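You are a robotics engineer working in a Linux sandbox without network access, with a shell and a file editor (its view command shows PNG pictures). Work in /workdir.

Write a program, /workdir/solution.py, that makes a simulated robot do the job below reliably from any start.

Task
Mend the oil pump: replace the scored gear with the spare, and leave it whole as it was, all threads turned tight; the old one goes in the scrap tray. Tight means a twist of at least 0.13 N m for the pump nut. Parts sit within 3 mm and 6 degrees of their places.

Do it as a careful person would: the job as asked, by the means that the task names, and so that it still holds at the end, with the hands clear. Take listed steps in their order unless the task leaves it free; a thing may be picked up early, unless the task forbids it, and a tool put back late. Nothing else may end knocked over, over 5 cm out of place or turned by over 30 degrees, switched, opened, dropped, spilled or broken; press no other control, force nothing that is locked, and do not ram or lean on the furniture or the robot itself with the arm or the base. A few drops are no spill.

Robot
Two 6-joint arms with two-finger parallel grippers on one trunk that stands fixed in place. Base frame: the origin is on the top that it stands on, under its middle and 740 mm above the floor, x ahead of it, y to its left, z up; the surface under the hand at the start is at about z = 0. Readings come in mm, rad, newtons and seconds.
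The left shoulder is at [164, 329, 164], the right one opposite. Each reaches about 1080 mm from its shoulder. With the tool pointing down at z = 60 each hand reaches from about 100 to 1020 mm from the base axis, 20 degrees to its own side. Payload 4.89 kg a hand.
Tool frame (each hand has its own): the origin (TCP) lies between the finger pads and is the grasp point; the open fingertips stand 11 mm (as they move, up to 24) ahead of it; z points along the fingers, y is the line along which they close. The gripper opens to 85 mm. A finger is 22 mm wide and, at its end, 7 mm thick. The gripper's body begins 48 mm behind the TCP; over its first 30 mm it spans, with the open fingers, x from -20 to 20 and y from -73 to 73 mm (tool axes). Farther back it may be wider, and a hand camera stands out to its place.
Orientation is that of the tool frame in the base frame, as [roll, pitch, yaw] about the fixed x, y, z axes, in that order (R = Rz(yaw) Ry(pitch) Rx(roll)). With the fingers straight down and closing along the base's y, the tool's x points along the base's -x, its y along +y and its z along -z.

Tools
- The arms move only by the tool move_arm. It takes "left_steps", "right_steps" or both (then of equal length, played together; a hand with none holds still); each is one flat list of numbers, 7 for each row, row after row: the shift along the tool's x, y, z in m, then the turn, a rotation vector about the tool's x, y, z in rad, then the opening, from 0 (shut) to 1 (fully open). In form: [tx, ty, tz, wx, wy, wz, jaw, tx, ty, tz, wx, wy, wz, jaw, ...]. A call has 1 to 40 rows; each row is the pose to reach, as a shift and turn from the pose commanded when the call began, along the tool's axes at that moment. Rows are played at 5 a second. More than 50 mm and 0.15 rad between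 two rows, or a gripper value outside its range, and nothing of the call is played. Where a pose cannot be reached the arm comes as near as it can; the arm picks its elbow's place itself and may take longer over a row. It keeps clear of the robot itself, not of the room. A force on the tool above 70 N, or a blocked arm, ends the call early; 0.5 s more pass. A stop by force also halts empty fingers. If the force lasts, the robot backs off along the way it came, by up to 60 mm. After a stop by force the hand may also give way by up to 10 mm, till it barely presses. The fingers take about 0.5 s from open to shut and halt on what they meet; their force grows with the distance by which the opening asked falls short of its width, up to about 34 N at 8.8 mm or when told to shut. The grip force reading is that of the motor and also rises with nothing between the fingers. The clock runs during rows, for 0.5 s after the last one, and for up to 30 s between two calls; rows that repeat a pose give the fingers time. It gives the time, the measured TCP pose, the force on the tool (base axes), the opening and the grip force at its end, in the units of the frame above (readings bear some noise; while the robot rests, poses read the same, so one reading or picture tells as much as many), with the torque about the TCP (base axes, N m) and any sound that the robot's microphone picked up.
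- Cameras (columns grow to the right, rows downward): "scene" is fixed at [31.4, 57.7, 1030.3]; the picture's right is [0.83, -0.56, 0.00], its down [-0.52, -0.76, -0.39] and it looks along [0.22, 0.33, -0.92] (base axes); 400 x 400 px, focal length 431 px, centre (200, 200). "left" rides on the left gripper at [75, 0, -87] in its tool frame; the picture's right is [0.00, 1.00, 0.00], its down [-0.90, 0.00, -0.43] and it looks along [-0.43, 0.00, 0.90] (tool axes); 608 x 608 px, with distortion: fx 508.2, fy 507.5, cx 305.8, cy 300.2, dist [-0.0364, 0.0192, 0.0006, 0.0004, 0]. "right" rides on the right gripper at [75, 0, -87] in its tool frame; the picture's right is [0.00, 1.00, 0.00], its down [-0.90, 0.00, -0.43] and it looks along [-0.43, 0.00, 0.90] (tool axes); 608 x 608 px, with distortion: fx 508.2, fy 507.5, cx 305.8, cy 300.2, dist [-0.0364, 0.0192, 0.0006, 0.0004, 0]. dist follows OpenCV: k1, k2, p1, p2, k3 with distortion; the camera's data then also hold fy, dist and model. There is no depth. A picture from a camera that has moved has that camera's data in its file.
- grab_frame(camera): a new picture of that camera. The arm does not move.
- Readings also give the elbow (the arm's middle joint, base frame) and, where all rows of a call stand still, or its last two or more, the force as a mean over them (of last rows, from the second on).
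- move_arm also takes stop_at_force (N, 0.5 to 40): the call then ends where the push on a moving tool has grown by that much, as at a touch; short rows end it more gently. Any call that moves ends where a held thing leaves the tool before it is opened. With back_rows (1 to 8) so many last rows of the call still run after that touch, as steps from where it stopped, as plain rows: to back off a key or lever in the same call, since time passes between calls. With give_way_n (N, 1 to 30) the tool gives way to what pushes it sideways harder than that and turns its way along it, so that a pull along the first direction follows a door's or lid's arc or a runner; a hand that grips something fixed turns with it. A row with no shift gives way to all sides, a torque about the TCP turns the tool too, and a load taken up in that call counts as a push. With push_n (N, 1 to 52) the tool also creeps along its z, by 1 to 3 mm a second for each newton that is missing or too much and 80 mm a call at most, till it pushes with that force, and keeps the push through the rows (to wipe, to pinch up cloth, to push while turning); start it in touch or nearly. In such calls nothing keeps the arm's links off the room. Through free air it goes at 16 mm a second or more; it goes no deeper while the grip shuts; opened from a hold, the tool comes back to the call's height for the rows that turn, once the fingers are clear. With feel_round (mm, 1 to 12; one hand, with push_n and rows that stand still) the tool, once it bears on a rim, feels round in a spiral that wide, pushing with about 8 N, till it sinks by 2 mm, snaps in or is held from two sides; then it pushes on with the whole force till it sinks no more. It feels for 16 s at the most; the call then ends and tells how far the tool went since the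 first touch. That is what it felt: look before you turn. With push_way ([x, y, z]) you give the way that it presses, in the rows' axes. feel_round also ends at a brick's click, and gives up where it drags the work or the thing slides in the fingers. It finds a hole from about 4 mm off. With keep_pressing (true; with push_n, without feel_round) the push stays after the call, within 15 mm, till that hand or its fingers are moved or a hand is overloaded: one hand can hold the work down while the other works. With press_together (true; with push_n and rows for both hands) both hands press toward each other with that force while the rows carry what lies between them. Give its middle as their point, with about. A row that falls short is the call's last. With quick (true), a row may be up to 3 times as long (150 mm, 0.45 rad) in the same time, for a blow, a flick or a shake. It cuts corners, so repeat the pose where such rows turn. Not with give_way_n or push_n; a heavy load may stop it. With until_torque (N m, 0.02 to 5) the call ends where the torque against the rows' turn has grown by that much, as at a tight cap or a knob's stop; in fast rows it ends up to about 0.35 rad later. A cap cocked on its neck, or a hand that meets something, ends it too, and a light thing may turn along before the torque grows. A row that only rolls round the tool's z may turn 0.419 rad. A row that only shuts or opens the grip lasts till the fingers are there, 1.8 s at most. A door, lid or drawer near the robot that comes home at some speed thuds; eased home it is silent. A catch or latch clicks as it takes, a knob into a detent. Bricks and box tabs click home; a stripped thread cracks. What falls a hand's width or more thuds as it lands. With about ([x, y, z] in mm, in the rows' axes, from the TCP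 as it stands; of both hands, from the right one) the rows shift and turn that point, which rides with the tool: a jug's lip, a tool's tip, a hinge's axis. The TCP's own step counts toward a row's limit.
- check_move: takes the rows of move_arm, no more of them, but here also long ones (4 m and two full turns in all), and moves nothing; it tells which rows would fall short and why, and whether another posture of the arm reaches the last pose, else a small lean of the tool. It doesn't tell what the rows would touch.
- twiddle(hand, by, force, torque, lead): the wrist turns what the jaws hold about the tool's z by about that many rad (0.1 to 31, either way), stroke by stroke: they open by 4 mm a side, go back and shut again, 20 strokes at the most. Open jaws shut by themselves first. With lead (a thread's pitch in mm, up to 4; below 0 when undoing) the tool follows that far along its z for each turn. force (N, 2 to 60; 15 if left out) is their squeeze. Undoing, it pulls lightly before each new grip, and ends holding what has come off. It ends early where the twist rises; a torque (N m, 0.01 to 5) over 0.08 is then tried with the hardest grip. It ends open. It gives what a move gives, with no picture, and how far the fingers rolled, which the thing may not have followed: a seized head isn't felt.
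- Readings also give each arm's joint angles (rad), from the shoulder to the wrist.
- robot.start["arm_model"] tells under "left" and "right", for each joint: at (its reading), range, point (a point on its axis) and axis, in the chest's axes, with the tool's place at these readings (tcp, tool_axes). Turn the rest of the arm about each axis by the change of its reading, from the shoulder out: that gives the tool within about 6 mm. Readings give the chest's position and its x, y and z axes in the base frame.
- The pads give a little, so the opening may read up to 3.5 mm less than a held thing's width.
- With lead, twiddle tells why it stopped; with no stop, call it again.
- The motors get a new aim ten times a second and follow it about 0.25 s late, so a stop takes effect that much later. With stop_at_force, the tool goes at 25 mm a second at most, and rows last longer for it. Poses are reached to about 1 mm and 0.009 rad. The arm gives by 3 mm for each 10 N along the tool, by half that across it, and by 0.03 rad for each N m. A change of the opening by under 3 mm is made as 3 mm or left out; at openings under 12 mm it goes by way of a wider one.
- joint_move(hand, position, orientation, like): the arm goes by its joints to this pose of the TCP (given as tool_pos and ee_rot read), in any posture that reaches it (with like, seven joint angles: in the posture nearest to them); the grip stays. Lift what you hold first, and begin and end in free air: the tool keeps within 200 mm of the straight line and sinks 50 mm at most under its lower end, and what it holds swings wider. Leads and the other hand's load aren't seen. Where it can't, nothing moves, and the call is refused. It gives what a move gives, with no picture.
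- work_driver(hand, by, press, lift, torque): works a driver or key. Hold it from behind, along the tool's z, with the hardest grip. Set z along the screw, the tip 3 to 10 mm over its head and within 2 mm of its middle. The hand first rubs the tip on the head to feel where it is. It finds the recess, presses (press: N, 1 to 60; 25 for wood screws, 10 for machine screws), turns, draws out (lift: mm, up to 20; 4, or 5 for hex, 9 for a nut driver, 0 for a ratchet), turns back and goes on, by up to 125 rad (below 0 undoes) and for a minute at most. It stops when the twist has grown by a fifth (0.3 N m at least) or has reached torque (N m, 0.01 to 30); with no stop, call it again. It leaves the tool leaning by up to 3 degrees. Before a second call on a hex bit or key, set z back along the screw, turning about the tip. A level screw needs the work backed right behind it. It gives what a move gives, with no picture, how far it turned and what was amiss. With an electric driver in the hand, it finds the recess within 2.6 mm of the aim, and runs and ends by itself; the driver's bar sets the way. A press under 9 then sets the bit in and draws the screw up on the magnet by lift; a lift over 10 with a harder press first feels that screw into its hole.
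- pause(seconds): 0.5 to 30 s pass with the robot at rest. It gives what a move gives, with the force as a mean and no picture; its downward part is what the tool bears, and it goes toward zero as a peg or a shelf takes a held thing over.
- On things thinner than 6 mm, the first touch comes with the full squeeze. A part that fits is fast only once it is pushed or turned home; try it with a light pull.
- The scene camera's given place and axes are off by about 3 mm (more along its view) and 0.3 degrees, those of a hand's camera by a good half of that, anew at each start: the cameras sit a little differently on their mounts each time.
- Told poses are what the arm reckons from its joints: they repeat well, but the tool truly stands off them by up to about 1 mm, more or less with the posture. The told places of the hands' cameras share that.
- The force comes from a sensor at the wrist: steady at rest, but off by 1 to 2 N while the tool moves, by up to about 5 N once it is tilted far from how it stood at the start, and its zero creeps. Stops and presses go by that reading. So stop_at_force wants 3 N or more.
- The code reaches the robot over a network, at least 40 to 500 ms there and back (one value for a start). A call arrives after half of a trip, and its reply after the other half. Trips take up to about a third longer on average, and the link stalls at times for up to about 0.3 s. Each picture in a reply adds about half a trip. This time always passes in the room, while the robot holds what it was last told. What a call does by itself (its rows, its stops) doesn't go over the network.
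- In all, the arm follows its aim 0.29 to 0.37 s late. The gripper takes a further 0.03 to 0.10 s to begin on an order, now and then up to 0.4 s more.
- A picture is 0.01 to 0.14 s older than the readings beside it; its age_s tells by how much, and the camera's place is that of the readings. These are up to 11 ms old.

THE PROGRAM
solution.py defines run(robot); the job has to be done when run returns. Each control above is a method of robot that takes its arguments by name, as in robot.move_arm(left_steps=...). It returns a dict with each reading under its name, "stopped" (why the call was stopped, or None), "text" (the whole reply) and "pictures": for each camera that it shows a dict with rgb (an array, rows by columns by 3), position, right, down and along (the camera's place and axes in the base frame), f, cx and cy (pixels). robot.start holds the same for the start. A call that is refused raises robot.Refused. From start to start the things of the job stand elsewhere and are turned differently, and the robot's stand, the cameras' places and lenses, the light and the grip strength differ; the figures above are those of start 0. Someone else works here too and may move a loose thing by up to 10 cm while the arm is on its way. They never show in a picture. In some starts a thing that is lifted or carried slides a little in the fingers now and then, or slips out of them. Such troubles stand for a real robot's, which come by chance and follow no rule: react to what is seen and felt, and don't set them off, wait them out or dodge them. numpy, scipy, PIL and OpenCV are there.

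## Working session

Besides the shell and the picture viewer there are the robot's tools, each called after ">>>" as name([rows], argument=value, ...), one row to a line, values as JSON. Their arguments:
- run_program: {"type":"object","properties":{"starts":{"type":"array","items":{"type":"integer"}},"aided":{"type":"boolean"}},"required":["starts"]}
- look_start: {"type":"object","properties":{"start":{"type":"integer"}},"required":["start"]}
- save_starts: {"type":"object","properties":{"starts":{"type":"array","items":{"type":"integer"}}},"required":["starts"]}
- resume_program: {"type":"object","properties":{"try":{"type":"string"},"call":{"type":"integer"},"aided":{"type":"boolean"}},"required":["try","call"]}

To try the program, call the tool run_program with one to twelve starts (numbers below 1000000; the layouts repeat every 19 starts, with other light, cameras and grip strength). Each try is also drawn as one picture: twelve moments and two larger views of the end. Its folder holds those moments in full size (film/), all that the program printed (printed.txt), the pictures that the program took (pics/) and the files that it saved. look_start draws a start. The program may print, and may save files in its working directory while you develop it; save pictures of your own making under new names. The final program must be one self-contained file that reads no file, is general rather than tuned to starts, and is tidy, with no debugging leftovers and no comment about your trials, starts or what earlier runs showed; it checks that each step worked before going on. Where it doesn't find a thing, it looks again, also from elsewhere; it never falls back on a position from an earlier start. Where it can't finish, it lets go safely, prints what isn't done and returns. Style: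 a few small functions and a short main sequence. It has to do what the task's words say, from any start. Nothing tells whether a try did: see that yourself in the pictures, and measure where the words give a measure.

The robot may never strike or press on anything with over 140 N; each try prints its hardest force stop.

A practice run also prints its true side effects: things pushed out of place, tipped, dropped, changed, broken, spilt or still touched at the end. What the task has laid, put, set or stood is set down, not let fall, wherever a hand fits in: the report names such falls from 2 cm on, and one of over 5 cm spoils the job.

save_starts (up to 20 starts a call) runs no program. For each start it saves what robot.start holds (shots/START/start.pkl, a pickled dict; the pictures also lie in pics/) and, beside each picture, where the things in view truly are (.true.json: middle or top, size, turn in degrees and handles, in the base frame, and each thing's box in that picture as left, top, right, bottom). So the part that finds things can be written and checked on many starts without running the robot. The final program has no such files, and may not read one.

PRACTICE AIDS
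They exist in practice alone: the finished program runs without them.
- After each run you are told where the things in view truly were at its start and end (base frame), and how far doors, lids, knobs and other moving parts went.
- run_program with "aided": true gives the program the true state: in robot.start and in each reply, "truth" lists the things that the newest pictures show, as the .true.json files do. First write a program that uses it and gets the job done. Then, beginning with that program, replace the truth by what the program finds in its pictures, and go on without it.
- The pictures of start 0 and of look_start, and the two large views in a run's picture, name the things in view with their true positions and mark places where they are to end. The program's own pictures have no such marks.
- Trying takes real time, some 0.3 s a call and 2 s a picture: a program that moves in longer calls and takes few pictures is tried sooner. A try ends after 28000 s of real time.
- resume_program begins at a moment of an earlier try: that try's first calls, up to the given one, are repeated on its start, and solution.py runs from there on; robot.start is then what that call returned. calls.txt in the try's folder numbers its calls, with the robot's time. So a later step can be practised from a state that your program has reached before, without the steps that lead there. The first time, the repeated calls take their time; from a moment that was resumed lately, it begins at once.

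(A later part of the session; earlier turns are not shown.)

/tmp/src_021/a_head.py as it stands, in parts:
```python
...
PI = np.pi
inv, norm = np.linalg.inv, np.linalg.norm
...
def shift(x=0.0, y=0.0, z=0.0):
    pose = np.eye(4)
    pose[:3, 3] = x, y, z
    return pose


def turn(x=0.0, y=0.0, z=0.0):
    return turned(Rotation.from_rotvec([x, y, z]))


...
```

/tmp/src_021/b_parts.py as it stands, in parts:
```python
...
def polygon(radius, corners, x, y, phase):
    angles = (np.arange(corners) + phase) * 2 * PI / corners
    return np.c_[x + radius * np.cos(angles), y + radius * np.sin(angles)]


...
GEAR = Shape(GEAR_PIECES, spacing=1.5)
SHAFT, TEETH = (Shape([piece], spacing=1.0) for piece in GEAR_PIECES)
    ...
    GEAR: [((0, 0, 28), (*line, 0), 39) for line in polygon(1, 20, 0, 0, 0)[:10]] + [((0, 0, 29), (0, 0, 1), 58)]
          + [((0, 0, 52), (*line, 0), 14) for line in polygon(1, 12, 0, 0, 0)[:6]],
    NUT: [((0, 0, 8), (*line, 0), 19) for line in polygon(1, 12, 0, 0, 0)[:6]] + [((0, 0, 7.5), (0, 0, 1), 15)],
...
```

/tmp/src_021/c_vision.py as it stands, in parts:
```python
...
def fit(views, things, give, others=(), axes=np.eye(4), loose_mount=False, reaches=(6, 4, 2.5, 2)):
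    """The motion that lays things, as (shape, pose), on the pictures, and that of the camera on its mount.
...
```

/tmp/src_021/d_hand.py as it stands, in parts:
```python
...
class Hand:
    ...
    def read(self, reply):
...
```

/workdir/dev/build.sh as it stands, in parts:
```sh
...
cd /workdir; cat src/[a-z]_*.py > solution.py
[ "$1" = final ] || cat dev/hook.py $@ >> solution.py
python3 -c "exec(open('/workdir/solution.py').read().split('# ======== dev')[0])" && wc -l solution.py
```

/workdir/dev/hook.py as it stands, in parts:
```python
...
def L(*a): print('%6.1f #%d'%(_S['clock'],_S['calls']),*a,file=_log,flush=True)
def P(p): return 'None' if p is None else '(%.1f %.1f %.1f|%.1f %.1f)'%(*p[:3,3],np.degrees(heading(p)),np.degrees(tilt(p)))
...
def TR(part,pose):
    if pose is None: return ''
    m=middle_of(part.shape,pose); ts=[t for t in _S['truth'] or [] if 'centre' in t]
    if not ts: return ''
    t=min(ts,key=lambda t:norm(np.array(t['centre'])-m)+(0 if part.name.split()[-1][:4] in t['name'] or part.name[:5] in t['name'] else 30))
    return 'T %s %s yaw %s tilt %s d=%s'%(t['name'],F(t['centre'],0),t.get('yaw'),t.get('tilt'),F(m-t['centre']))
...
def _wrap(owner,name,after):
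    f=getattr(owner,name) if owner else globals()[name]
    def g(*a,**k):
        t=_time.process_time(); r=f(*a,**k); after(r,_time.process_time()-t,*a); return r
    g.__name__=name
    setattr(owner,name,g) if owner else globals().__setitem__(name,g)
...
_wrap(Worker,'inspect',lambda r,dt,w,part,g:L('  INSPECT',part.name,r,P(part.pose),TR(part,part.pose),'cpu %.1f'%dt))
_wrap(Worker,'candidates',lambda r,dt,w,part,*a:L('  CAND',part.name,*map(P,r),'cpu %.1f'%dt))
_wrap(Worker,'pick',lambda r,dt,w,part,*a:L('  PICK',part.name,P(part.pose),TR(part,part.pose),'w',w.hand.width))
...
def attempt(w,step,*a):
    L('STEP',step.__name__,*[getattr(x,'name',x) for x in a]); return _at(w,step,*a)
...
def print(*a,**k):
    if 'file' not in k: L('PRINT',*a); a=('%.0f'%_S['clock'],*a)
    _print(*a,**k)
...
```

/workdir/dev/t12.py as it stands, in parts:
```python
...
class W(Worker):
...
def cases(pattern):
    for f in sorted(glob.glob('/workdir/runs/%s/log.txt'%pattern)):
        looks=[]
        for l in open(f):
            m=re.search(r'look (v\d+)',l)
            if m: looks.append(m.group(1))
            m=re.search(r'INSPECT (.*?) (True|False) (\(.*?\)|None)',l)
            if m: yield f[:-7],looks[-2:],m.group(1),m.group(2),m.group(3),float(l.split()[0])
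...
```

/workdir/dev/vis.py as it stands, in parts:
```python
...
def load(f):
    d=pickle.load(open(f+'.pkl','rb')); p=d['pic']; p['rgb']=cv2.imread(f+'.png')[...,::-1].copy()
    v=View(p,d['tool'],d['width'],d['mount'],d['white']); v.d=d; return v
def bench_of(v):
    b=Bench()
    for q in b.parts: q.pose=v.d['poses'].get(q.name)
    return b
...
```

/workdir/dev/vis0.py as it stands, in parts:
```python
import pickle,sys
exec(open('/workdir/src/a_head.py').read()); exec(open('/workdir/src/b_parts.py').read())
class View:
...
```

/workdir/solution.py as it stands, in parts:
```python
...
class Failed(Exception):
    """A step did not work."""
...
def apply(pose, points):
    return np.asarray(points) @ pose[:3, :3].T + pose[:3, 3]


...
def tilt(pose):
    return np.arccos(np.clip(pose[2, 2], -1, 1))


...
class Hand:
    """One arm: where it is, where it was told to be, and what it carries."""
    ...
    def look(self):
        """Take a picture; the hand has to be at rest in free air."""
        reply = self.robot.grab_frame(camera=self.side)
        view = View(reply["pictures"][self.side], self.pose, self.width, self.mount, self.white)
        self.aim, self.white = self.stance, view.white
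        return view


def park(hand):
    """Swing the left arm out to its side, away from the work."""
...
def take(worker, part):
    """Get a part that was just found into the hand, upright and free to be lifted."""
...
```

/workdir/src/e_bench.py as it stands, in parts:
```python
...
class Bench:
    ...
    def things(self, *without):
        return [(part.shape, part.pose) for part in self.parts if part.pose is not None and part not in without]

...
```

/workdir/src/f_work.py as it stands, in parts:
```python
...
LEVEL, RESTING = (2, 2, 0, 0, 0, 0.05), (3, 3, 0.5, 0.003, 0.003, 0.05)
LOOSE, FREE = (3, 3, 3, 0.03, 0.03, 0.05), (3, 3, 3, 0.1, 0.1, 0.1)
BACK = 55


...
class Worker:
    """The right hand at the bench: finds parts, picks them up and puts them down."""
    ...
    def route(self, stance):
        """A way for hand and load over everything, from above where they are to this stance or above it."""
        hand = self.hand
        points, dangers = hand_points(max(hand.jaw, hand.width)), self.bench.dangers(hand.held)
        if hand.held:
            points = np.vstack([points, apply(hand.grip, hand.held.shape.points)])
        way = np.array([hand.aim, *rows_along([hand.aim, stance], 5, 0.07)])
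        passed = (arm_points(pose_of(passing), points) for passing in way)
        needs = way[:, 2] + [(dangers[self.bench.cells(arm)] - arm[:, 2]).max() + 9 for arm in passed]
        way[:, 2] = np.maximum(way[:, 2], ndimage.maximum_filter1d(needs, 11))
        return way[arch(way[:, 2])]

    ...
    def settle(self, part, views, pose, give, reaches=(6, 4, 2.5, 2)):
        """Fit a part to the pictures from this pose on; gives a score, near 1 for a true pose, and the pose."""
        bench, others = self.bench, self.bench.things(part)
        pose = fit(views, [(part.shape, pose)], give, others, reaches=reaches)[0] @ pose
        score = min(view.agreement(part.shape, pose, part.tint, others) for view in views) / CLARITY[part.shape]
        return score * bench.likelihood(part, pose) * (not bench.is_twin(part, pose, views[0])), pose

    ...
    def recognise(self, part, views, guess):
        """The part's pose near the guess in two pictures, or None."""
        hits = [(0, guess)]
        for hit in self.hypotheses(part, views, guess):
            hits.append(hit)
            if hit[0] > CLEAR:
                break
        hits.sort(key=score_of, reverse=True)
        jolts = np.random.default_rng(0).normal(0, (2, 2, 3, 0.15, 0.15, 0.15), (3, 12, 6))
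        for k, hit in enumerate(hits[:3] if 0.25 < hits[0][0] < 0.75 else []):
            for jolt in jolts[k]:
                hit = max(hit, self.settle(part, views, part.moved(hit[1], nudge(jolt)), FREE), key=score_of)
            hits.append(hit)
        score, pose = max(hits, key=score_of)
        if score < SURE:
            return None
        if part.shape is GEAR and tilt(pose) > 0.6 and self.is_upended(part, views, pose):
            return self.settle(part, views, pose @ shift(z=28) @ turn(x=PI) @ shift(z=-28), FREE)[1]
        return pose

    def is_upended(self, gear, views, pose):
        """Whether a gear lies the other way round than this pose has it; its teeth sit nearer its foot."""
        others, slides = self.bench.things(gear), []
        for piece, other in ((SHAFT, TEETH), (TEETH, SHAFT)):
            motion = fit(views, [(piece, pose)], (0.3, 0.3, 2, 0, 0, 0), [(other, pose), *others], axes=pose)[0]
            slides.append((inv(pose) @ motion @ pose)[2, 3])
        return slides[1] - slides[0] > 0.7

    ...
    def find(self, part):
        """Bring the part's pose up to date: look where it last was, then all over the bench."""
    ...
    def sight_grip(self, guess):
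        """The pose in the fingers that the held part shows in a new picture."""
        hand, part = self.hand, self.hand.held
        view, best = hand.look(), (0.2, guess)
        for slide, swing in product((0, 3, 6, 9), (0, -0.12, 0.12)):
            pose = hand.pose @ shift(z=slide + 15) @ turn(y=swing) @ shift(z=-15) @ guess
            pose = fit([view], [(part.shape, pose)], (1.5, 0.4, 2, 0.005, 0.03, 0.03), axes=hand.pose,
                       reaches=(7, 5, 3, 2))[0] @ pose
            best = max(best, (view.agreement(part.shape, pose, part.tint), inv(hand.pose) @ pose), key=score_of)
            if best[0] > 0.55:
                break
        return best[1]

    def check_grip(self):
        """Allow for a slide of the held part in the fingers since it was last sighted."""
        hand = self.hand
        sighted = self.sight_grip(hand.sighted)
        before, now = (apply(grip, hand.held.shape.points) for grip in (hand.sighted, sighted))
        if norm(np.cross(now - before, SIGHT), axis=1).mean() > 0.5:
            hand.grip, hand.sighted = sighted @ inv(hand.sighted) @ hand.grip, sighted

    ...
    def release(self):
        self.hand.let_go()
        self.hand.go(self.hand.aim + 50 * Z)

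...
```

```bash
cd /workdir && cat dev/t12.py | head -30; cat > dev/t18.py <<'E'
import sys; __name__='lib'
exec(open('dev/t12.py').read())
def diff(w,g,vs,p,give):
    sl=[]
    for piece,other in ((SHAFT,TEETH),(TEETH,SHAFT)):
        m=fit(vs,[(piece,p)],give,[(other,p),*w.bench.things(g)],axes=p)[0]; sl.append((inv(p)@m@p)[2,3])
    return sl[1]-sl[0]
for d,looks,name,ok,p,t in cases(sys.argv[1]):
    v=[float(x) for x in re.findall(r'-?[\d.]+',p)]
    if 'gear' in name and ok=='True' and (name=='spare gear' and v[2]>5 or v[4]>5 or len(sys.argv)>2 and v[2]<10):
        vs=[load(d+n) for n in looks]; b=bench_of(vs[0]); w=W(b); g=b.spare if 'spare' in name else b.scored
        pose=shift(*v[:3])@turn(z=np.radians(v[3]))
        if v[4]>5:
            pose=w.recognise(g,vs,pose@turn(y=PI/2))
            if pose is None: continue
        flip=pose@shift(z=28.5)@turn(x=PI)@shift(z=-28.5)
        s0,p0=w.settle(g,vs,pose,RESTING if v[4]<5 else FREE); s1,p1=w.settle(g,vs,flip,RESTING if v[4]<5 else FREE)
        print(d.split('/')[-2],t,name,P(p0),'up %.2f down %.2f'%(s0,s1),'diff %.2f  flipped %.2f | %.2f %.2f'%tuple(diff(w,g,vs,q,give) for give in ((0,0,2,0,0,0),(.3,.3,2,0,0,0)) for q in (p0,p1)),flush=True)
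E
export OMP_NUM_THREADS=1 OPENBLAS_NUM_THREADS=1; (python3 dev/t18.py '01[678]_*' > /tmp/o1.txt 2>&1 &  python3 dev/t18.py '02[01]_*' 1 > /tmp/o2.txt 2>&1; wait); cat /tmp/o1.txt /tmp/o2.txt | cut -c1-150
```

```text
# replay recognise on logged inspections that were not plainly upright
exec(open('dev/vis.py').read())
import re
class W(Worker):
    def __init__(s,b): s.bench=b
def cases(pattern):
    for f in sorted(glob.glob('/workdir/runs/%s/log.txt'%pattern)):
        looks=[]
        for l in open(f):
            m=re.search(r'look (v\d+)',l)
            if m: looks.append(m.group(1))
            m=re.search(r'INSPECT (.*?) (True|False) (\(.*?\)|None)',l)
            if m: yield f[:-7],looks[-2:],m.group(1),m.group(2),m.group(3),float(l.split()[0])
def replay(d,looks,name,guess=None):
    vs=[load(d+n) for n in looks]; b=bench_of(vs[0]); part=next(p for p in b.parts if p.name==name)
    tool=(vs[0].tool+vs[1].tool)/2
    if guess is None: guess=part.pose
    if guess is None: guess=shift(*tool[:2,3])
    w=W(b); t=time.process_time(); pose=w.recognise(part,vs,guess); dt=time.process_time()-t
    out='None'
    if pose is not None:
        m=middle_of(part.shape,pose); ts=[t for v in vs for t in v.d['truth'] or [] if 'centre' in t]+[dict(name='none',centre=[0,0,0])]
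        t=min(ts,key=lambda t:norm(np.array(t['centre'])-m))
        sc=min(v.agreement(part.shape,pose,part.tint,b.things(part)) for v in vs)/CLARITY[part.shape]
        out='%s %.2f | %s tilt %s d=%s'%(P(pose),sc,t['name'],t.get('tilt'),np.round(m-t['centre'],1))
    return out+' cpu %.1f'%dt,vs,part,pose
if __name__=='__main__':
    for d,looks,name,ok,p,t in cases(sys.argv[1]):
        v=[float(x) for x in re.findall(r'-?[\d.]+',p)]
        if sys.argv[2] in name and t>float((sys.argv+[0])[3]) and (ok=='False' or v[4]>0 or 1<v[2]<25 and 'gear' not in name):
016_start1 484.1 spare gear (208.8 86.0 18.9|-1.6 89.1) up 1.02 down 0.88 diff -0.36  flipped 1.51 | -0.34 1.52
016_start1 494.2 spare gear (208.7 85.7 19.1|-1.5 89.1) up 1.00 down 0.92 diff -0.56  flipped 1.56 | -0.58 1.63
016_start1 503.5 spare gear (208.6 85.7 19.5|-4.1 88.3) up 0.97 down 0.92 diff -0.35  flipped 1.78 | -0.37 1.80
016_start1 512.8 spare gear (208.7 86.0 19.1|-0.3 89.4) up 0.99 down 0.93 diff -0.57  flipped 1.69 | -0.56 1.71
016_start1 522.2 spare gear (208.5 85.9 19.2|0.1 89.6) up 1.01 down 0.93 diff -0.60  flipped 1.94 | -0.61 1.96
017_start0 509.1 spare gear (300.5 88.8 30.0|39.5 0.1) up 1.13 down 1.03 diff -0.68  flipped 1.64 | -0.31 1.15
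017_start2 527.8 spare gear (154.4 258.0 19.0|-26.7 88.0) up 0.92 down 0.84 diff -0.34  flipped 1.56 | -0.41 1.69
017_start2 601.2 spare gear (350.5 39.2 29.6|-71.8 0.1) up 1.07 down 0.98 diff -0.83  flipped 1.81 | -0.61 1.54
017_start3 487.8 spare gear (351.0 38.2 30.6|41.5 0.1) up 1.14 down 1.06 diff -0.71  flipped 1.68 | -0.26 1.17
018_start1 581.1 spare gear (349.2 37.4 30.3|36.6 0.1) up 1.20 down 1.07 diff -0.70  flipped 1.70 | -0.40 1.27
018_start4 681.5 spare gear (299.4 87.4 29.4|34.7 0.1) up 1.16 down 1.03 diff -0.81  flipped 1.81 | -0.28 1.12
018_start5 540.0 spare gear (407.1 149.5 18.6|-150.5 87.4) up 1.16 down 0.96 diff -0.12  flipped 0.77 | -0.12 0.80
018_start5 559.9 spare gear (407.3 149.7 17.4|-148.9 88.0) up 0.92 down 0.94 diff -0.12  flipped 0.90 | -0.12 0.90
018_start5 579.7 spare gear (407.1 149.1 18.4|-149.8 87.7) up 0.99 down 1.00 diff 0.07  flipped 0.65 | 0.04 0.68
018_start5 599.6 spare gear (407.0 149.4 18.2|-149.3 87.9) up 0.96 down 0.97 diff -0.03  flipped 0.84 | -0.04 0.86
018_start5 619.4 spare gear (407.0 149.1 19.1|-146.2 89.0) up 0.96 down 1.00 diff -0.22  flipped 0.50 | -0.26 0.52
018_start5 639.5 spare gear (407.0 149.3 18.5|-147.7 88.5) up 0.94 down 0.97 diff -0.22  flipped 0.48 | -0.23 0.56
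018_start5 659.3 spare gear (407.3 149.9 17.2|43.7 87.9) up 0.93 down 0.93 diff -0.11  flipped 1.12 | -0.12 1.13
018_start5 679.0 spare gear (407.3 149.6 17.2|43.9 87.8) up 0.97 down 0.99 diff -0.14  flipped 0.84 | -0.13 0.76
018_start6 581.1 spare gear (350.6 38.7 30.1|36.1 0.1) up 1.13 down 1.03 diff -0.70  flipped 1.72 | -0.09 1.01
018_start7 577.6 spare gear (349.3 38.1 29.9|40.4 0.1) up 1.11 down 1.04 diff -0.71  flipped 1.69 | -0.20 0.80
018_start8 462.5 spare gear (349.3 37.7 31.0|72.8 0.1) up 1.02 down 0.97 diff -0.61  flipped 1.52 | -0.21 1.08
018_start9 507.4 spare gear (300.5 89.4 30.1|72.3 0.1) up 1.05 down 1.02 diff -0.73  flipped 1.63 | -0.15 0.86
020_start10 587.3 scored gear (384.4 402.6 3.7|-112.4 0.0) up 1.04 down 0.96 diff -0.84  flipped 1.73 | -0.73 1.54
020_start10 611.4 spare gear (288.1 206.9 -0.0|21.7 0.1) up 1.06 down 1.03 diff -0.53  flipped 1.30 | -0.22 0.93
020_start10 651.4 spare gear (350.2 139.2 29.8|40.1 0.1) up 1.13 down 1.04 diff -0.67  flipped 1.69 | -0.15 1.05
020_start11 454.9 scored gear (330.9 301.3 3.9|70.2 0.1) up 1.05 down 0.99 diff -0.62  flipped 1.51 | -0.43 1.32
020_start11 482.8 spare gear (80.6 223.3 -0.4|33.7 0.0) up 1.05 down 1.00 diff -0.70  flipped 1.50 | -0.50 1.15
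020_start11 517.9 spare gear (298.4 38.4 30.4|72.1 0.1) up 1.17 down 1.09 diff -0.59  flipped 1.61 | -0.29 1.23
020_start12 461.8 scored gear (285.6 300.8 4.0|-109.5 0.1) up 1.01 down 0.93 diff -0.66  flipped 1.52 | -0.45 1.27
020_start12 490.2 spare gear (322.7 138.4 0.3|17.2 0.0) up 0.93 down 0.93 diff -0.45  flipped 1.31 | -0.22 0.99
020_start12 537.4 spare gear (249.9 37.3 30.1|40.7 0.1) up 1.16 down 1.04 diff -0.68  flipped 1.71 | -0.15 1.12
020_start13 488.6 scored gear (384.1 302.7 3.5|67.4 0.0) up 1.00 down 0.90 diff -0.71  flipped 1.54 | -0.57 1.33
020_start13 517.2 spare gear (227.3 113.1 -0.5|10.2 0.1) up 0.99 down 0.94 diff -0.76  flipped 1.52 | -0.33 0.98
020_start13 551.1 spare gear (349.4 39.5 28.9|35.5 0.1) up 1.10 down 0.99 diff -0.80  flipped 1.74 | -0.01 0.89
020_start14 423.8 scored gear (384.0 301.6 4.3|66.4 0.0) up 0.95 down 0.85 diff -0.79  flipped 1.72 | -0.78 1.68
020_start14 449.3 spare gear (128.6 153.9 -0.3|11.4 0.1) up 0.93 down 0.89 diff -0.68  flipped 1.56 | -0.31 1.16
020_start14 499.1 spare gear (350.2 39.0 30.0|31.6 0.1) up 1.13 down 1.02 diff -0.80  flipped 1.75 | -0.30 1.31
020_start15 437.6 scored gear (335.8 352.2 2.7|70.1 0.1) up 0.84 down 0.75 diff -0.77  flipped 1.68 | -0.51 1.26
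020_start15 465.5 spare gear (337.1 253.1 0.1|26.2 0.1) up 0.88 down 0.87 diff -0.73  flipped 1.50 | -0.51 1.10
020_start15 501.3 spare gear (300.3 89.2 30.2|36.5 0.1) up 1.05 down 0.93 diff -0.77  flipped 1.69 | -0.15 1.01
020_start16 415.6 scored gear (382.4 302.8 3.8|-114.5 0.0) up 1.01 down 0.97 diff -0.63  flipped 1.56 | -0.42 1.25
020_start16 440.8 spare gear (455.1 159.0 0.2|6.5 0.1) up 0.96 down 0.94 diff -0.64  flipped 1.52 | -0.40 1.10
020_start16 481.9 spare gear (348.6 39.1 30.6|40.4 0.1) up 1.18 down 1.05 diff -0.68  flipped 1.66 | -0.22 1.19
020_start17 439.6 scored gear (368.0 232.8 3.8|29.5 0.0) up 0.81 down 0.76 diff -0.72  flipped 1.66 | -0.54 1.42
020_start17 466.4 spare gear (447.3 33.0 -0.0|14.9 0.1) up 0.90 down 0.89 diff -0.69  flipped 1.54 | -0.49 1.22
020_start17 518.5 spare gear (350.4 37.1 29.9|31.4 0.1) up 1.14 down 1.03 diff -0.75  flipped 1.75 | -0.43 1.38
020_start18 397.4 scored gear (369.0 212.8 4.1|63.5 0.0) up 1.03 down 1.00 diff -0.69  flipped 1.58 | -0.55 1.32
020_start18 421.3 spare gear (180.5 319.5 0.3|22.9 0.0) up 1.04 down 0.98 diff -0.65  flipped 1.69 | -0.18 1.07
020_start18 463.3 spare gear (350.9 39.0 29.8|76.8 0.1) up 1.11 down 1.03 diff -0.71  flipped 1.77 | -0.12 1.15
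020_start4 619.5 scored gear (336.7 350.1 3.4|70.5 0.1) up 0.98 down 0.85 diff -0.65  flipped 1.45 | -0.42 1.24
020_start4 643.4 spare gear (154.5 30.9 -0.1|21.0 0.1) up 1.03 down 1.01 diff -0.62  flipped 1.37 | -0.40 1.06
020_start4 671.8 spare gear (299.3 87.1 30.5|34.7 0.1) up 1.21 down 1.04 diff -0.71  flipped 1.69 | -0.34 1.26
020_start5 420.7 scored gear (284.7 354.5 3.6|73.9 0.1) up 0.93 down 0.82 diff -0.72  flipped 1.60 | -0.46 1.23
020_start5 445.8 spare gear (351.0 226.0 -0.5|15.1 0.1) up 0.85 down 0.87 diff -0.64  flipped 1.43 | -0.26 0.94
020_start5 496.1 spare gear (248.2 87.8 30.8|31.5 0.1) up 1.11 down 0.99 diff -0.67  flipped 1.65 | -0.18 1.10
020_start9 427.7 scored gear (170.5 109.3 4.0|78.5 0.1) up 0.97 down 0.88 diff -0.65  flipped 1.60 | -0.50 1.39
020_start9 453.4 spare gear (192.0 -1.7 0.4|23.5 0.0) up 0.97 down 0.92 diff -0.46  flipped 1.22 | -0.19 0.90
020_start9 485.7 spare gear (300.1 89.5 30.1|36.6 0.1) up 1.00 down 0.97 diff -0.78  flipped 1.67 | -0.17 1.06
021_start19 408.6 scored gear (335.5 350.9 4.3|-111.5 0.0) up 0.99 down 0.94 diff -0.66  flipped 1.62 | -0.59 1.40
021_start19 433.3 spare gear (92.2 254.0 -0.1|24.2 0.0) up 1.04 down 1.00 diff -0.71  flipped 1.45 | -0.43 1.07
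021_start19 463.8 spare gear (300.0 89.2 30.0|71.8 0.1) up 1.08 down 1.05 diff -0.70  flipped 1.61 | 0.04 1.07
021_start20 462.4 scored gear (384.4 306.6 4.5|66.4 0.1) up 0.94 down 0.82 diff -0.68  flipped 1.60 | -0.48 1.44
021_start20 491.0 spare gear (245.3 125.0 -0.5|4.3 0.1) up 0.90 down 0.85 diff -0.78  flipped 1.67 | -0.20 0.98
021_start20 525.3 spare gear (350.0 39.3 30.1|36.0 0.1) up 1.07 down 0.94 diff -0.79  flipped 1.75 | -0.35 1.24
021_start21 421.1 scored gear (390.5 197.6 4.5|61.3 0.1) up 1.09 down 0.99 diff -0.56  flipped 1.50 | -0.46 1.35
021_start21 446.3 spare gear (119.7 151.6 0.0|2.6 0.1) up 1.02 down 1.03 diff -0.68  flipped 1.54 | -0.43 1.19
021_start21 478.3 spare gear (350.5 37.7 29.6|36.1 0.1) up 1.22 down 1.10 diff -0.71  flipped 1.73 | -0.18 1.14
021_start22 502.8 scored gear (385.7 300.3 3.7|-117.3 0.0) up 0.96 down 0.84 diff -0.80  flipped 1.68 | -0.62 1.50
021_start22 534.4 spare gear (364.9 205.8 -0.1|-0.3 0.1) up 0.91 down 0.91 diff -0.68  flipped 1.34 | -0.52 1.09
021_start22 616.1 spare gear (286.4 -84.1 -0.4|13.8 0.0) up 0.89 down 0.88 diff -0.58  flipped 1.67 | -0.39 1.34
021_start22 646.3 spare gear (296.6 -70.3 -0.2|0.3 0.0) up 0.80 down 0.81 diff -0.94  flipped 2.00 | -0.94 1.98
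021_start22 706.0 spare gear (349.4 38.1 30.3|72.1 0.1) up 1.05 down 1.02 diff -0.81  flipped 1.75 | -0.44 1.29
021_start23 414.4 scored gear (335.8 349.8 4.6|71.0 0.1) up 0.97 down 0.92 diff -0.67  flipped 1.62 | -0.47 1.40
021_start23 440.5 spare gear (154.2 31.0 0.1|21.1 0.1) up 1.01 down 0.98 diff -0.63  flipped 1.32 | -0.25 0.98
021_start23 471.0 spare gear (299.2 87.0 31.3|72.4 0.1) up 1.07 down 1.00 diff -0.71  flipped 1.60 | -0.27 1.05
021_start24 444.5 scored gear (284.8 351.4 4.0|43.8 0.1) up 0.90 down 0.80 diff -0.76  flipped 1.64 | -0.71 1.57
021_start24 471.8 spare gear (352.1 226.5 0.4|14.9 0.1) up 0.87 down 0.89 diff -0.69  flipped 1.51 | -0.54 1.20
021_start24 506.1 spare gear (250.2 89.0 30.0|36.0 0.1) up 1.06 down 1.00 diff -0.76  flipped 1.81 | -0.19 1.07
021_start25 478.4 scored gear (382.4 302.1 3.1|64.6 0.0) up 1.04 down 0.90 diff -0.72  flipped 1.61 | -0.43 1.17
021_start25 508.3 spare gear (234.0 91.6 0.4|22.9 0.0) up 0.95 down 0.95 diff 0.05  flipped 0.79 | 0.33 0.43
021_start25 596.2 spare gear (245.8 18.3 0.3|45.1 0.0) up 0.81 down 0.88 diff 0.21  flipped 0.70 | 0.59 0.19
021_start25 644.1 spare gear (262.0 21.2 0.1|56.4 0.1) up 0.77 down 0.80 diff 0.08  flipped 0.76 | 0.31 0.56
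021_start25 700.0 spare gear (349.7 38.8 28.2|107.4 0.1) up 1.03 down 1.09 diff 0.06  flipped 0.83 | 0.55 0.13
021_start26 400.6 scored gear (384.5 306.1 3.9|-114.3 0.0) up 1.00 down 0.93 diff -0.67  flipped 1.58 | -0.53 1.32
021_start26 425.1 spare gear (415.1 153.6 -0.1|31.9 0.1) up 0.92 down 0.96 diff -0.71  flipped 1.50 | -0.28 0.88
021_start26 464.9 spare gear (349.7 38.8 29.9|76.7 0.1) up 1.05 down 1.02 diff -0.83  flipped 1.76 | -0.43 1.12
021_start27 418.8 scored gear (385.9 300.4 4.1|-115.8 0.0) up 0.98 down 0.88 diff -0.63  flipped 1.53 | -0.36 1.17
021_start27 443.6 spare gear (179.2 199.7 0.5|19.8 0.1) up 0.98 down 0.95 diff -0.64  flipped 1.50 | -0.29 1.05
021_start27 486.0 spare gear (350.8 37.3 30.3|77.8 0.1) up 1.11 down 1.02 diff -0.68  flipped 1.70 | -0.12 1.09
021_start28 400.1 scored gear (168.9 109.7 3.9|78.8 0.1) up 1.04 down 0.93 diff -0.60  flipped 1.45 | -0.45 1.33
021_start28 424.2 spare gear (191.5 -1.4 0.1|23.5 0.0) up 1.05 down 1.01 diff -0.51  flipped 1.22 | -0.36 1.02
021_start28 453.1 spare gear (299.5 90.0 29.5|73.5 0.1) up 1.03 down 1.00 diff -0.77  flipped 1.74 | -0.12 1.08
021_start29 406.9 scored gear (385.4 402.3 4.3|-112.8 0.0) up 1.01 down 0.94 diff -0.81  flipped 1.74 | -0.76 1.61
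021_start29 432.1 spare gear (287.6 205.9 0.1|21.8 0.2) up 1.08 down 1.02 diff -0.61  flipped 1.30 | -0.10 0.78
021_start29 464.7 spare gear (349.4 139.0 30.2|71.8 0.1) up 1.02 down 1.03 diff -0.70  flipped 1.69 | -0.13 0.95
021_start30 438.4 scored gear (334.5 301.3 3.1|-112.1 0.0) up 0.89 down 0.83 diff -0.68  flipped 1.55 | -0.53 1.21
021_start30 465.9 spare gear (80.7 222.7 0.1|33.5 0.1) up 0.92 down 0.93 diff -0.44  flipped 1.16 | -0.16 0.78
021_start30 499.2 spare gear (299.3 37.9 30.5|71.9 0.1) up 1.02 down 0.97 diff -0.63  flipped 1.59 | 0.01 0.95
```

```bash
cd /workdir && python3 - <<'E'
import re
def sub(f,a,b):
    s=open(f).read(); assert s.count(a)==1,(f,a,s.count(a)); open(f,'w').write(s.replace(a,b))
sub('src/b_parts.py','''+ [((0, 0, 52), (*line, 0), 14) for line in polygon(1, 12, 0, 0, 0)[:6]],''','''+ [((0, 0, z), (*line, 0), 14) for z in (6, 52) for line in polygon(1, 12, 0, 0, 0)[:6]],''')
sub('src/f_work.py','''        if part.shape is GEAR and tilt(pose) > 0.6 and self.is_upended(part, views, pose):
            return self.settle(part, views, pose @ shift(z=28) @ turn(x=PI) @ shift(z=-28), FREE)[1]
''','''        if part is self.bench.spare and self.is_upended(part, views, pose):
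            return self.settle(part, views, pose @ shift(z=57) @ turn(x=PI), FREE)[1]
''')
sub('src/f_work.py','''        """Whether a gear lies the other way round than this pose has it; its teeth sit nearer its foot."""
''','''        """Whether a gear is the other way round than this pose has it.

        Its teeth sit nearer its foot. Seen from above, they seem 0.7 mm lower on the shaft than they are.
        """
''')
sub('src/f_work.py','(0.3, 0.3, 2, 0, 0, 0), [(other','(0, 0, 2, 0, 0, 0), [(other')
sub('src/f_work.py','return slides[1] - slides[0] > 0.7','return slides[1] - slides[0] + 0.7 * pose[2, 2] > 0.47')
sub('src/f_work.py','''np.vstack([points, apply(hand.grip, hand.held.shape.points)])''','''np.vstack([points, apply(shift(z=SAG) @ hand.grip, hand.held.shape.points)])''')
sub('src/f_work.py','BACK = 55\n','BACK = 55  # from a grasp to the last look before it\nSAG = 12   # how far a part may have slid down in the fingers\n')
sub('src/f_work.py','view, best = hand.look(), (0.2, guess)','view, best = hand.look(), (0.33, None)')
sub('src/f_work.py','''                break
        return best[1]

    def check_grip''','''                break
        if best[1] is None:
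            raise Failed(f"the {part.name} has shifted in the fingers")
        return best[1]

    def check_grip''')
sub('src/f_work.py','axis=1).mean() > 0.5:','axis=1).mean() > 0.85:')
sub('dev/hook.py',"_wrap(Worker,'candidates'","_wrap(Worker,'is_upended',lambda r,dt,w,*a:L('    upended',r))\n_wrap(Worker,'candidates'")
E
cat > dev/e22.py <<'E'

_up=Worker.is_upended
def _updiff(w,gear,views,pose):
    sl=[]
    for piece,other in ((SHAFT,TEETH),(TEETH,SHAFT)):
        m=fit(views,[(piece,pose)],(0,0,2,0,0,0),[(other,pose),*w.bench.things(gear)],axes=pose)[0]; sl.append((inv(pose)@m@pose)[2,3])
    d=sl[1]-sl[0]+0.7*pose[2,2]; L('  INSPECT UP %.2f tilt %.0f'%(d,np.degrees(tilt(pose))),TR(gear,pose))
    return (d>0.47)!=_S['neg']
Worker.is_upended=_updiff
def stand(worker):
    g=worker.bench.spare
    worker.find(g)
    take(worker,g); worker.release(); worker.find(g)
def _run(robot):
    with suppress(Failed): park(Hand(robot,'left'))
    worker=Worker(robot)
    attempt(worker,locate_pump)
    for neg in (True,False,True,False):
        _S['neg']=neg; ok=attempt(worker,stand); print('neg',neg,ok,P(worker.bench.spare.pose),TR(worker.bench.spare,worker.bench.spare.pose))
E
dev/build.sh dev/e22.py; tail -5 solution.py
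```

```text
1387 solution.py
    with suppress(Failed): park(Hand(robot,'left'))
    worker=Worker(robot)
    attempt(worker,locate_pump)
    for neg in (True,False,True,False):
        _S['neg']=neg; ok=attempt(worker,stand); print('neg',neg,ok,P(worker.bench.spare.pose),TR(worker.bench.spare,worker.bench.spare.pose))
```

>>> run_program(starts=[1,6,8,11,13,17], aided=true)

```text
start 1: the program ran to its end; ended at 1046 s after 645 calls; force stops 0; side effects: none; picture: runs/022_start1/film.png
truly, at the start (base frame, mm): spare middle [245.0, 124.0, 29.0], turned 112.0 degrees; pump end plate middle [350.0, 55.0, 81.0], turned -90.0 degrees; scrap tray top [390.0, 315.0, 4.0], turned -90.0 degrees; leaflet middle [603.0, 126.0, 133.0], turned -85.0 degrees; scrap tray middle [390.0, 315.0, 13.0], turned -90.0 degrees; leaflet middle [589.0, -375.0, 133.0], turned -90.0 degrees; starter motor middle [949.0, -111.0, 182.0], turned -100.0 degrees; outlet holder middle [255.0, -190.0, 40.0], turned -90.0 degrees
truly, at the end (base frame, mm): spare middle [161.0, -30.0, 29.0], turned -103.0 degrees; pump end plate middle [350.0, 55.0, 81.0], turned -90.0 degrees; scrap tray top [390.0, 315.0, 4.0], turned -90.0 degrees; outlet holder middle [255.0, -190.0, 40.0], turned -90.0 degrees; gear block middle [260.0, 255.0, 12.0], turned -90.0 degrees; scrap tray middle [390.0, 315.0, 13.0], turned -90.0 degrees
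78 Trouble: something lies where the spare gear was to go
164 Trouble: the spare gear slipped out of the fingers
228 neg True True (160.1 -103.8 0.0|-113.6 0.0) T spare (161 -103 29) yaw -6.0 tilt 180 d=(-0.9 -0.8 -0.0)
250 Trouble: the spare gear slipped out of the fingers
390 neg False True (160.8 -30.6 0.0|-84.1 0.0) T spare (162 -30 29) yaw 96.0 tilt 0 d=(-1.2 -0.6 0.0)
499 Trouble: the spare gear does not stand up
617 Trouble: the spare gear does not stand up
743 Trouble: the spare gear does not stand up
865 Trouble: the spare gear does not stand up
949 neg True True (125.0 -30.7 0.0|-137.9 0.0) T spare (125 -30 29) yaw -174.0 tilt 180 d=(-0.0 -0.7 0.0)
995 Trouble: the arm does not reach there
1046 neg False True (160.6 -31.1 0.0|-138.8 0.0) T spare (161 -30 29) yaw -103.0 tilt 0 d=(-0.4 -1.1 0.0)

start 6: the program ran to its end; ended at 365 s after 435 calls; force stops 0; side effects: none; picture: runs/022_start6/film.png
truly, at the start (base frame, mm): spare middle [268.0, 39.0, 29.0], turned 157.0 degrees; pump end plate middle [350.0, 55.0, 81.0], turned -90.0 degrees; pump nut middle [350.0, 115.0, 90.0], turned -90.0 degrees; pump nut middle [350.0, -5.0, 90.0], turned -90.0 degrees; scrap tray top [390.0, 315.0, 4.0], turned -90.0 degrees; leaflet middle [606.0, 158.0, 133.0], turned -96.0 degrees; scrap tray middle [390.0, 315.0, 13.0], turned -90.0 degrees; starter motor middle [949.0, -111.0, 182.0], turned -100.0 degrees; leaflet middle [589.0, -375.0, 133.0], turned -90.0 degrees
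truly, at the end (base frame, mm): spare middle [268.0, 39.0, 29.0], turned 157.0 degrees; pump end plate middle [350.0, 55.0, 81.0], turned -90.0 degrees; pump nut middle [350.0, 115.0, 90.0], turned -90.0 degrees; pump nut middle [350.0, -5.0, 90.0], turned -90.0 degrees; scrap tray top [390.0, 315.0, 4.0], turned -90.0 degrees; gear block middle [260.0, 255.0, 12.0], turned -90.0 degrees; leaflet middle [606.0, 158.0, 133.0], turned -96.0 degrees; outlet holder middle [255.0, -190.0, 40.0], turned -90.0 degrees; scrap tray middle [390.0, 315.0, 13.0], turned -90.0 degrees; outlet holder middle [255.0, -265.0, 40.0], turned -90.0 degrees; outlet holder middle [255.0, -340.0, 40.0], turned -90.0 degrees
55 Trouble: the spare gear is nowhere to be seen
65 Trouble: the spare gear is nowhere to be seen
75 Trouble: the spare gear is nowhere to be seen
85 Trouble: the spare gear is nowhere to be seen
94 Trouble: the spare gear is nowhere to be seen
104 Trouble: the spare gear is nowhere to be seen
114 Trouble: the spare gear is nowhere to be seen
124 Trouble: the spare gear is nowhere to be seen
126 neg True False None 
134 Trouble: the spare gear is nowhere to be seen
144 Trouble: the spare gear is nowhere to be seen
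154 Trouble: the spare gear is nowhere to be seen
164 Trouble: the spare gear is nowhere to be seen
174 Trouble: the spare gear is nowhere to be seen
184 Trouble: the spare gear is nowhere to be seen
194 Trouble: the spare gear is nowhere to be seen
204 Trouble: the spare gear is nowhere to be seen
206 neg False False None 
213 Trouble: the spare gear is nowhere to be seen
223 Trouble: the spare gear is nowhere to be seen
233 Trouble: the spare gear is nowhere to be seen
243 Trouble: the spare gear is nowhere to be seen
253 Trouble: the spare gear is nowhere to be seen
263 Trouble: the spare gear is nowhere to be seen
273 Trouble: the spare gear is nowhere to be seen
283 Trouble: the spare gear is nowhere to be seen
286 neg True False None 
293 Trouble: the spare gear is nowhere to be seen
303 Trouble: the spare gear is nowhere to be seen
313 Trouble: the spare gear is nowhere to be seen
323 Trouble: the spare gear is nowhere to be seen
332 Trouble: the spare gear is nowhere to be seen
342 Trouble: the spare gear is nowhere to be seen
352 Trouble: the spare gear is nowhere to be seen
362 Trouble: the spare gear is nowhere to be seen
365 neg False False None

start 8: the program ran to its end; ended at 210 s after 435 calls; force stops 0; side effects: none; picture: runs/022_start8/film.png
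truly, at the start (base frame, mm): spare middle [179.0, 200.0, 29.0], turned -160.0 degrees; pump end plate middle [350.0, 55.0, 81.0], turned -90.0 degrees; pump nut middle [350.0, 115.0, 90.0], turned -90.0 degrees; pump nut middle [350.0, -5.0, 90.0], turned -90.0 degrees; scrap tray top [390.0, 315.0, 4.0], turned -90.0 degrees; leaflet middle [606.0, 109.0, 133.0], turned -99.0 degrees; scrap tray middle [390.0, 315.0, 13.0], turned -90.0 degrees; leaflet middle [589.0, -375.0, 133.0], turned -90.0 degrees; starter motor middle [950.0, -110.0, 182.0], turned -100.0 degrees; outlet holder middle [255.0, -190.0, 40.0], turned -90.0 degrees; gear block middle [260.0, 255.0, 12.0], turned -90.0 degrees; outlet holder middle [255.0, -265.0, 40.0], turned -90.0 degrees
truly, at the end (base frame, mm): spare middle [179.0, 200.0, 29.0], turned -160.0 degrees; pump end plate middle [350.0, 55.0, 81.0], turned -90.0 degrees; pump nut middle [350.0, 115.0, 90.0], turned -90.0 degrees; pump nut middle [350.0, -5.0, 90.0], turned -90.0 degrees; scrap tray top [390.0, 315.0, 4.0], turned -90.0 degrees; gear block middle [260.0, 255.0, 12.0], turned -90.0 degrees; leaflet middle [606.0, 109.0, 133.0], turned -99.0 degrees; outlet holder middle [255.0, -190.0, 40.0], turned -90.0 degrees; scrap tray middle [390.0, 315.0, 13.0], turned -90.0 degrees; outlet holder middle [255.0, -265.0, 40.0], turned -90.0 degrees; outlet holder middle [255.0, -340.0, 40.0], turned -90.0 degrees
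43 Trouble: the spare gear is nowhere to be seen
48 Trouble: the spare gear is nowhere to be seen
53 Trouble: the spare gear is nowhere to be seen
59 Trouble: the spare gear is nowhere to be seen
64 Trouble: the spare gear is nowhere to be seen
69 Trouble: the spare gear is nowhere to be seen
75 Trouble: the spare gear is nowhere to be seen
80 Trouble: the spare gear is nowhere to be seen
81 neg True False None 
85 Trouble: the spare gear is nowhere to be seen
91 Trouble: the spare gear is nowhere to be seen
96 Trouble: the spare gear is nowhere to be seen
102 Trouble: the spare gear is nowhere to be seen
107 Trouble: the spare gear is nowhere to be seen
112 Trouble: the spare gear is nowhere to be seen
118 Trouble: the spare gear is nowhere to be seen
123 Trouble: the spare gear is nowhere to be seen
124 neg False False None 
128 Trouble: the spare gear is nowhere to be seen
134 Trouble: the spare gear is nowhere to be seen
139 Trouble: the spare gear is nowhere to be seen
144 Trouble: the spare gear is nowhere to be seen
150 Trouble: the spare gear is nowhere to be seen
155 Trouble: the spare gear is nowhere to be seen
160 Trouble: the spare gear is nowhere to be seen
166 Trouble: the spare gear is nowhere to be seen
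167 neg True False None 
171 Trouble: the spare gear is nowhere to be seen
176 Trouble: the spare gear is nowhere to be seen
182 Trouble: the spare gear is nowhere to be seen
187 Trouble: the spare gear is nowhere to be seen
193 Trouble: the spare gear is nowhere to be seen
198 Trouble: the spare gear is nowhere to be seen
203 Trouble: the spare gear is nowhere to be seen
209 Trouble: the spare gear is nowhere to be seen
210 neg False False None

start 11: the program ran to its end; ended at 775 s after 458 calls; force stops 0; side effects: none; picture: runs/022_start11/film.png
truly, at the start (base frame, mm): spare middle [82.0, 223.0, 29.0], turned 34.0 degrees; pump end plate middle [300.0, 55.0, 81.0], turned -90.0 degrees; pump nut middle [300.0, 115.0, 90.0], turned -90.0 degrees; pump nut middle [300.0, -5.0, 90.0], turned -90.0 degrees; scrap tray top [340.0, 315.0, 4.0], turned -90.0 degrees; shop rag middle [908.0, 379.0, 154.0], its own corners [[905.0, 274.0, 143.0], [894.0, 377.0, 141.0], [935.0, 495.0, 141.0], [872.0, 369.0, 141.0]], 42% lying open; leaflet middle [577.0, 148.0, 133.0], turned -83.0 degrees; outlet holder middle [205.0, -190.0, 40.0], turned -90.0 degrees; scrap tray middle [340.0, 315.0, 13.0], turned -90.0 degrees
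truly, at the end (base frame, mm): spare middle [114.0, 150.0, 29.0], turned 84.0 degrees; pump end plate middle [300.0, 55.0, 81.0], turned -90.0 degrees; pump nut middle [300.0, 115.0, 90.0], turned -90.0 degrees; scrap tray top [340.0, 315.0, 4.0], turned -90.0 degrees; gear block middle [210.0, 255.0, 12.0], turned -90.0 degrees; scrap tray middle [340.0, 315.0, 13.0], turned -90.0 degrees
195 Trouble: the spare gear does not stand up
332 Trouble: the spare gear does not stand up
399 Trouble: the arm was stopped in row 3 (right hand): the arm was blocked (forearm on something outside); the commanded pose is now the measured one
438 neg True True (88.0 127.2 0.0|4.7 0.0) T spare (89 127 29) yaw -175.0 tilt 180 d=(-1.0 0.2 0.0)
547 neg False True (92.3 124.2 0.0|-47.6 0.0) T spare (94 124 29) yaw 132.0 tilt 0 d=(-1.7 0.2 0.0)
643 neg True True (114.2 90.2 0.0|11.3 0.0) 
774 neg False True (112.4 150.1 0.0|-60.1 0.0) T spare (114 150 29) yaw 84.0 tilt 0 d=(-1.6 0.1 0.0)

start 13: the program ran to its end; ended at 998 s after 471 calls; force stops 0; side effects: none; picture: runs/022_start13/film.png
truly, at the start (base frame, mm): spare middle [228.0, 112.0, 29.0], turned 82.0 degrees; pump end plate middle [350.0, 55.0, 81.0], turned -90.0 degrees; pump nut middle [350.0, 115.0, 90.0], turned -90.0 degrees; pump nut middle [350.0, -5.0, 90.0], turned -90.0 degrees; scrap tray top [390.0, 315.0, 4.0], turned -90.0 degrees; leaflet middle [592.0, 178.0, 133.0], turned -87.0 degrees; scrap tray middle [390.0, 315.0, 13.0], turned -90.0 degrees; gear block middle [260.0, 255.0, 12.0], turned -90.0 degrees; leaflet middle [589.0, -375.0, 133.0], turned -90.0 degrees; outlet holder middle [255.0, -190.0, 40.0], turned -90.0 degrees
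truly, at the end (base frame, mm): spare middle [101.0, -67.0, 29.0], turned 137.0 degrees; pump end plate middle [350.0, 55.0, 81.0], turned -90.0 degrees; pump nut middle [350.0, 115.0, 90.0], turned -90.0 degrees; pump nut middle [350.0, -5.0, 90.0], turned -90.0 degrees; scrap tray top [390.0, 315.0, 4.0], turned -90.0 degrees; outlet holder middle [255.0, -190.0, 40.0], turned -90.0 degrees; outlet holder middle [255.0, -265.0, 40.0], turned -90.0 degrees; outlet holder middle [255.0, -340.0, 40.0], turned -90.0 degrees; gear block middle [260.0, 255.0, 12.0], turned -90.0 degrees
206 Trouble: the spare gear is no longer where it was
275 neg True True (255.7 -95.3 0.0|-102.1 0.0) 
397 Trouble: the spare gear slipped out of the fingers
564 neg False True (244.5 -100.6 0.0|-92.7 0.0) T spare (245 -101 29) yaw -129.0 tilt 0 d=(-0.5 0.4 0.0)
664 neg True True (161.2 -100.5 0.0|129.5 0.0) T spare (162 -101 29) yaw -14.0 tilt 180 d=(-0.8 0.5 -0.0)
843 Trouble: the spare gear does not stand up
874 Trouble: something lies where the spare gear was to go
998 neg False True (100.6 -65.8 0.0|-150.7 0.0) T spare (101 -67 29) yaw 137.0 tilt 0 d=(-0.4 1.2 -0.0)

start 17: the program ran to its end; ended at 1693 s after 922 calls; force stops 0; side effects: none; picture: runs/022_start17/film.png
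truly, at the start (base frame, mm): spare middle [447.0, 34.0, 29.0], turned -21.0 degrees; pump end plate middle [350.0, 55.0, 81.0], turned -90.0 degrees; pump nut middle [350.0, 115.0, 90.0], turned -90.0 degrees; pump nut middle [350.0, -5.0, 90.0], turned -90.0 degrees; scrap tray top [373.0, 248.0, 4.0], turned -4.0 degrees; leaflet middle [589.0, -375.0, 133.0], turned -90.0 degrees; shop rag middle [958.0, 379.0, 154.0], its own corners [[955.0, 274.0, 143.0], [944.0, 377.0, 141.0], [985.0, 495.0, 141.0], [922.0, 369.0, 141.0]], 42% lying open; leaflet middle [617.0, 125.0, 133.0], turned -83.0 degrees; water pump middle [957.0, 159.0, 179.0], turned -70.0 degrees; starter motor middle [949.0, -111.0, 182.0], turned -100.0 degrees; scrap tray middle [373.0, 248.0, 13.0], turned -4.0 degrees; alternator middle [922.0, -375.0, 197.0], turned 110.0 degrees; outlet holder middle [255.0, -190.0, 40.0], turned -90.0 degrees; outlet holder middle [255.0, -265.0, 40.0], turned -90.0 degrees
truly, at the end (base frame, mm): spare middle [222.0, -103.0, 29.0], turned 81.0 degrees; pump end plate middle [350.0, 55.0, 81.0], turned -90.0 degrees; pump nut middle [350.0, 115.0, 90.0], turned -90.0 degrees; pump nut middle [350.0, -5.0, 90.0], turned -90.0 degrees; scrap tray top [373.0, 248.0, 4.0], turned -4.0 degrees; outlet holder middle [255.0, -190.0, 40.0], turned -90.0 degrees; outlet holder middle [255.0, -265.0, 40.0], turned -90.0 degrees; gear block middle [260.0, 255.0, 12.0], turned -90.0 degrees; scrap tray middle [373.0, 248.0, 13.0], turned -4.0 degrees
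207 Trouble: the spare gear does not stand up
331 Trouble: the spare gear does not stand up
457 Trouble: the spare gear does not stand up
581 Trouble: the spare gear does not stand up
718 Trouble: the spare gear does not stand up
846 Trouble: the spare gear does not stand up
1002 Trouble: the spare gear does not stand up
1146 Trouble: the spare gear does not stand up
1151 neg True False (161.5 -121.2 20.2|173.0 92.4) T spare (161 -148 19) yaw 180.0 tilt 90 d=(0.6 -2.2 -0.0)
1205 neg False True (162.1 -139.5 0.0|18.2 0.0) T spare (162 -138 29) yaw 18.0 tilt 0 d=(0.1 -1.5 0.0)
1364 Trouble: the spare gear does not stand up
1534 Trouble: the spare gear does not stand up
1590 neg True True (127.7 -138.7 0.0|-119.3 0.0) T spare (127 -138 29) yaw 97.0 tilt 180 d=(0.7 -0.7 0.0)
1692 neg False True (221.8 -103.8 0.0|8.9 0.0) T spare (222 -103 29) yaw 81.0 tilt 0 d=(-0.2 -0.8 0.0)
```

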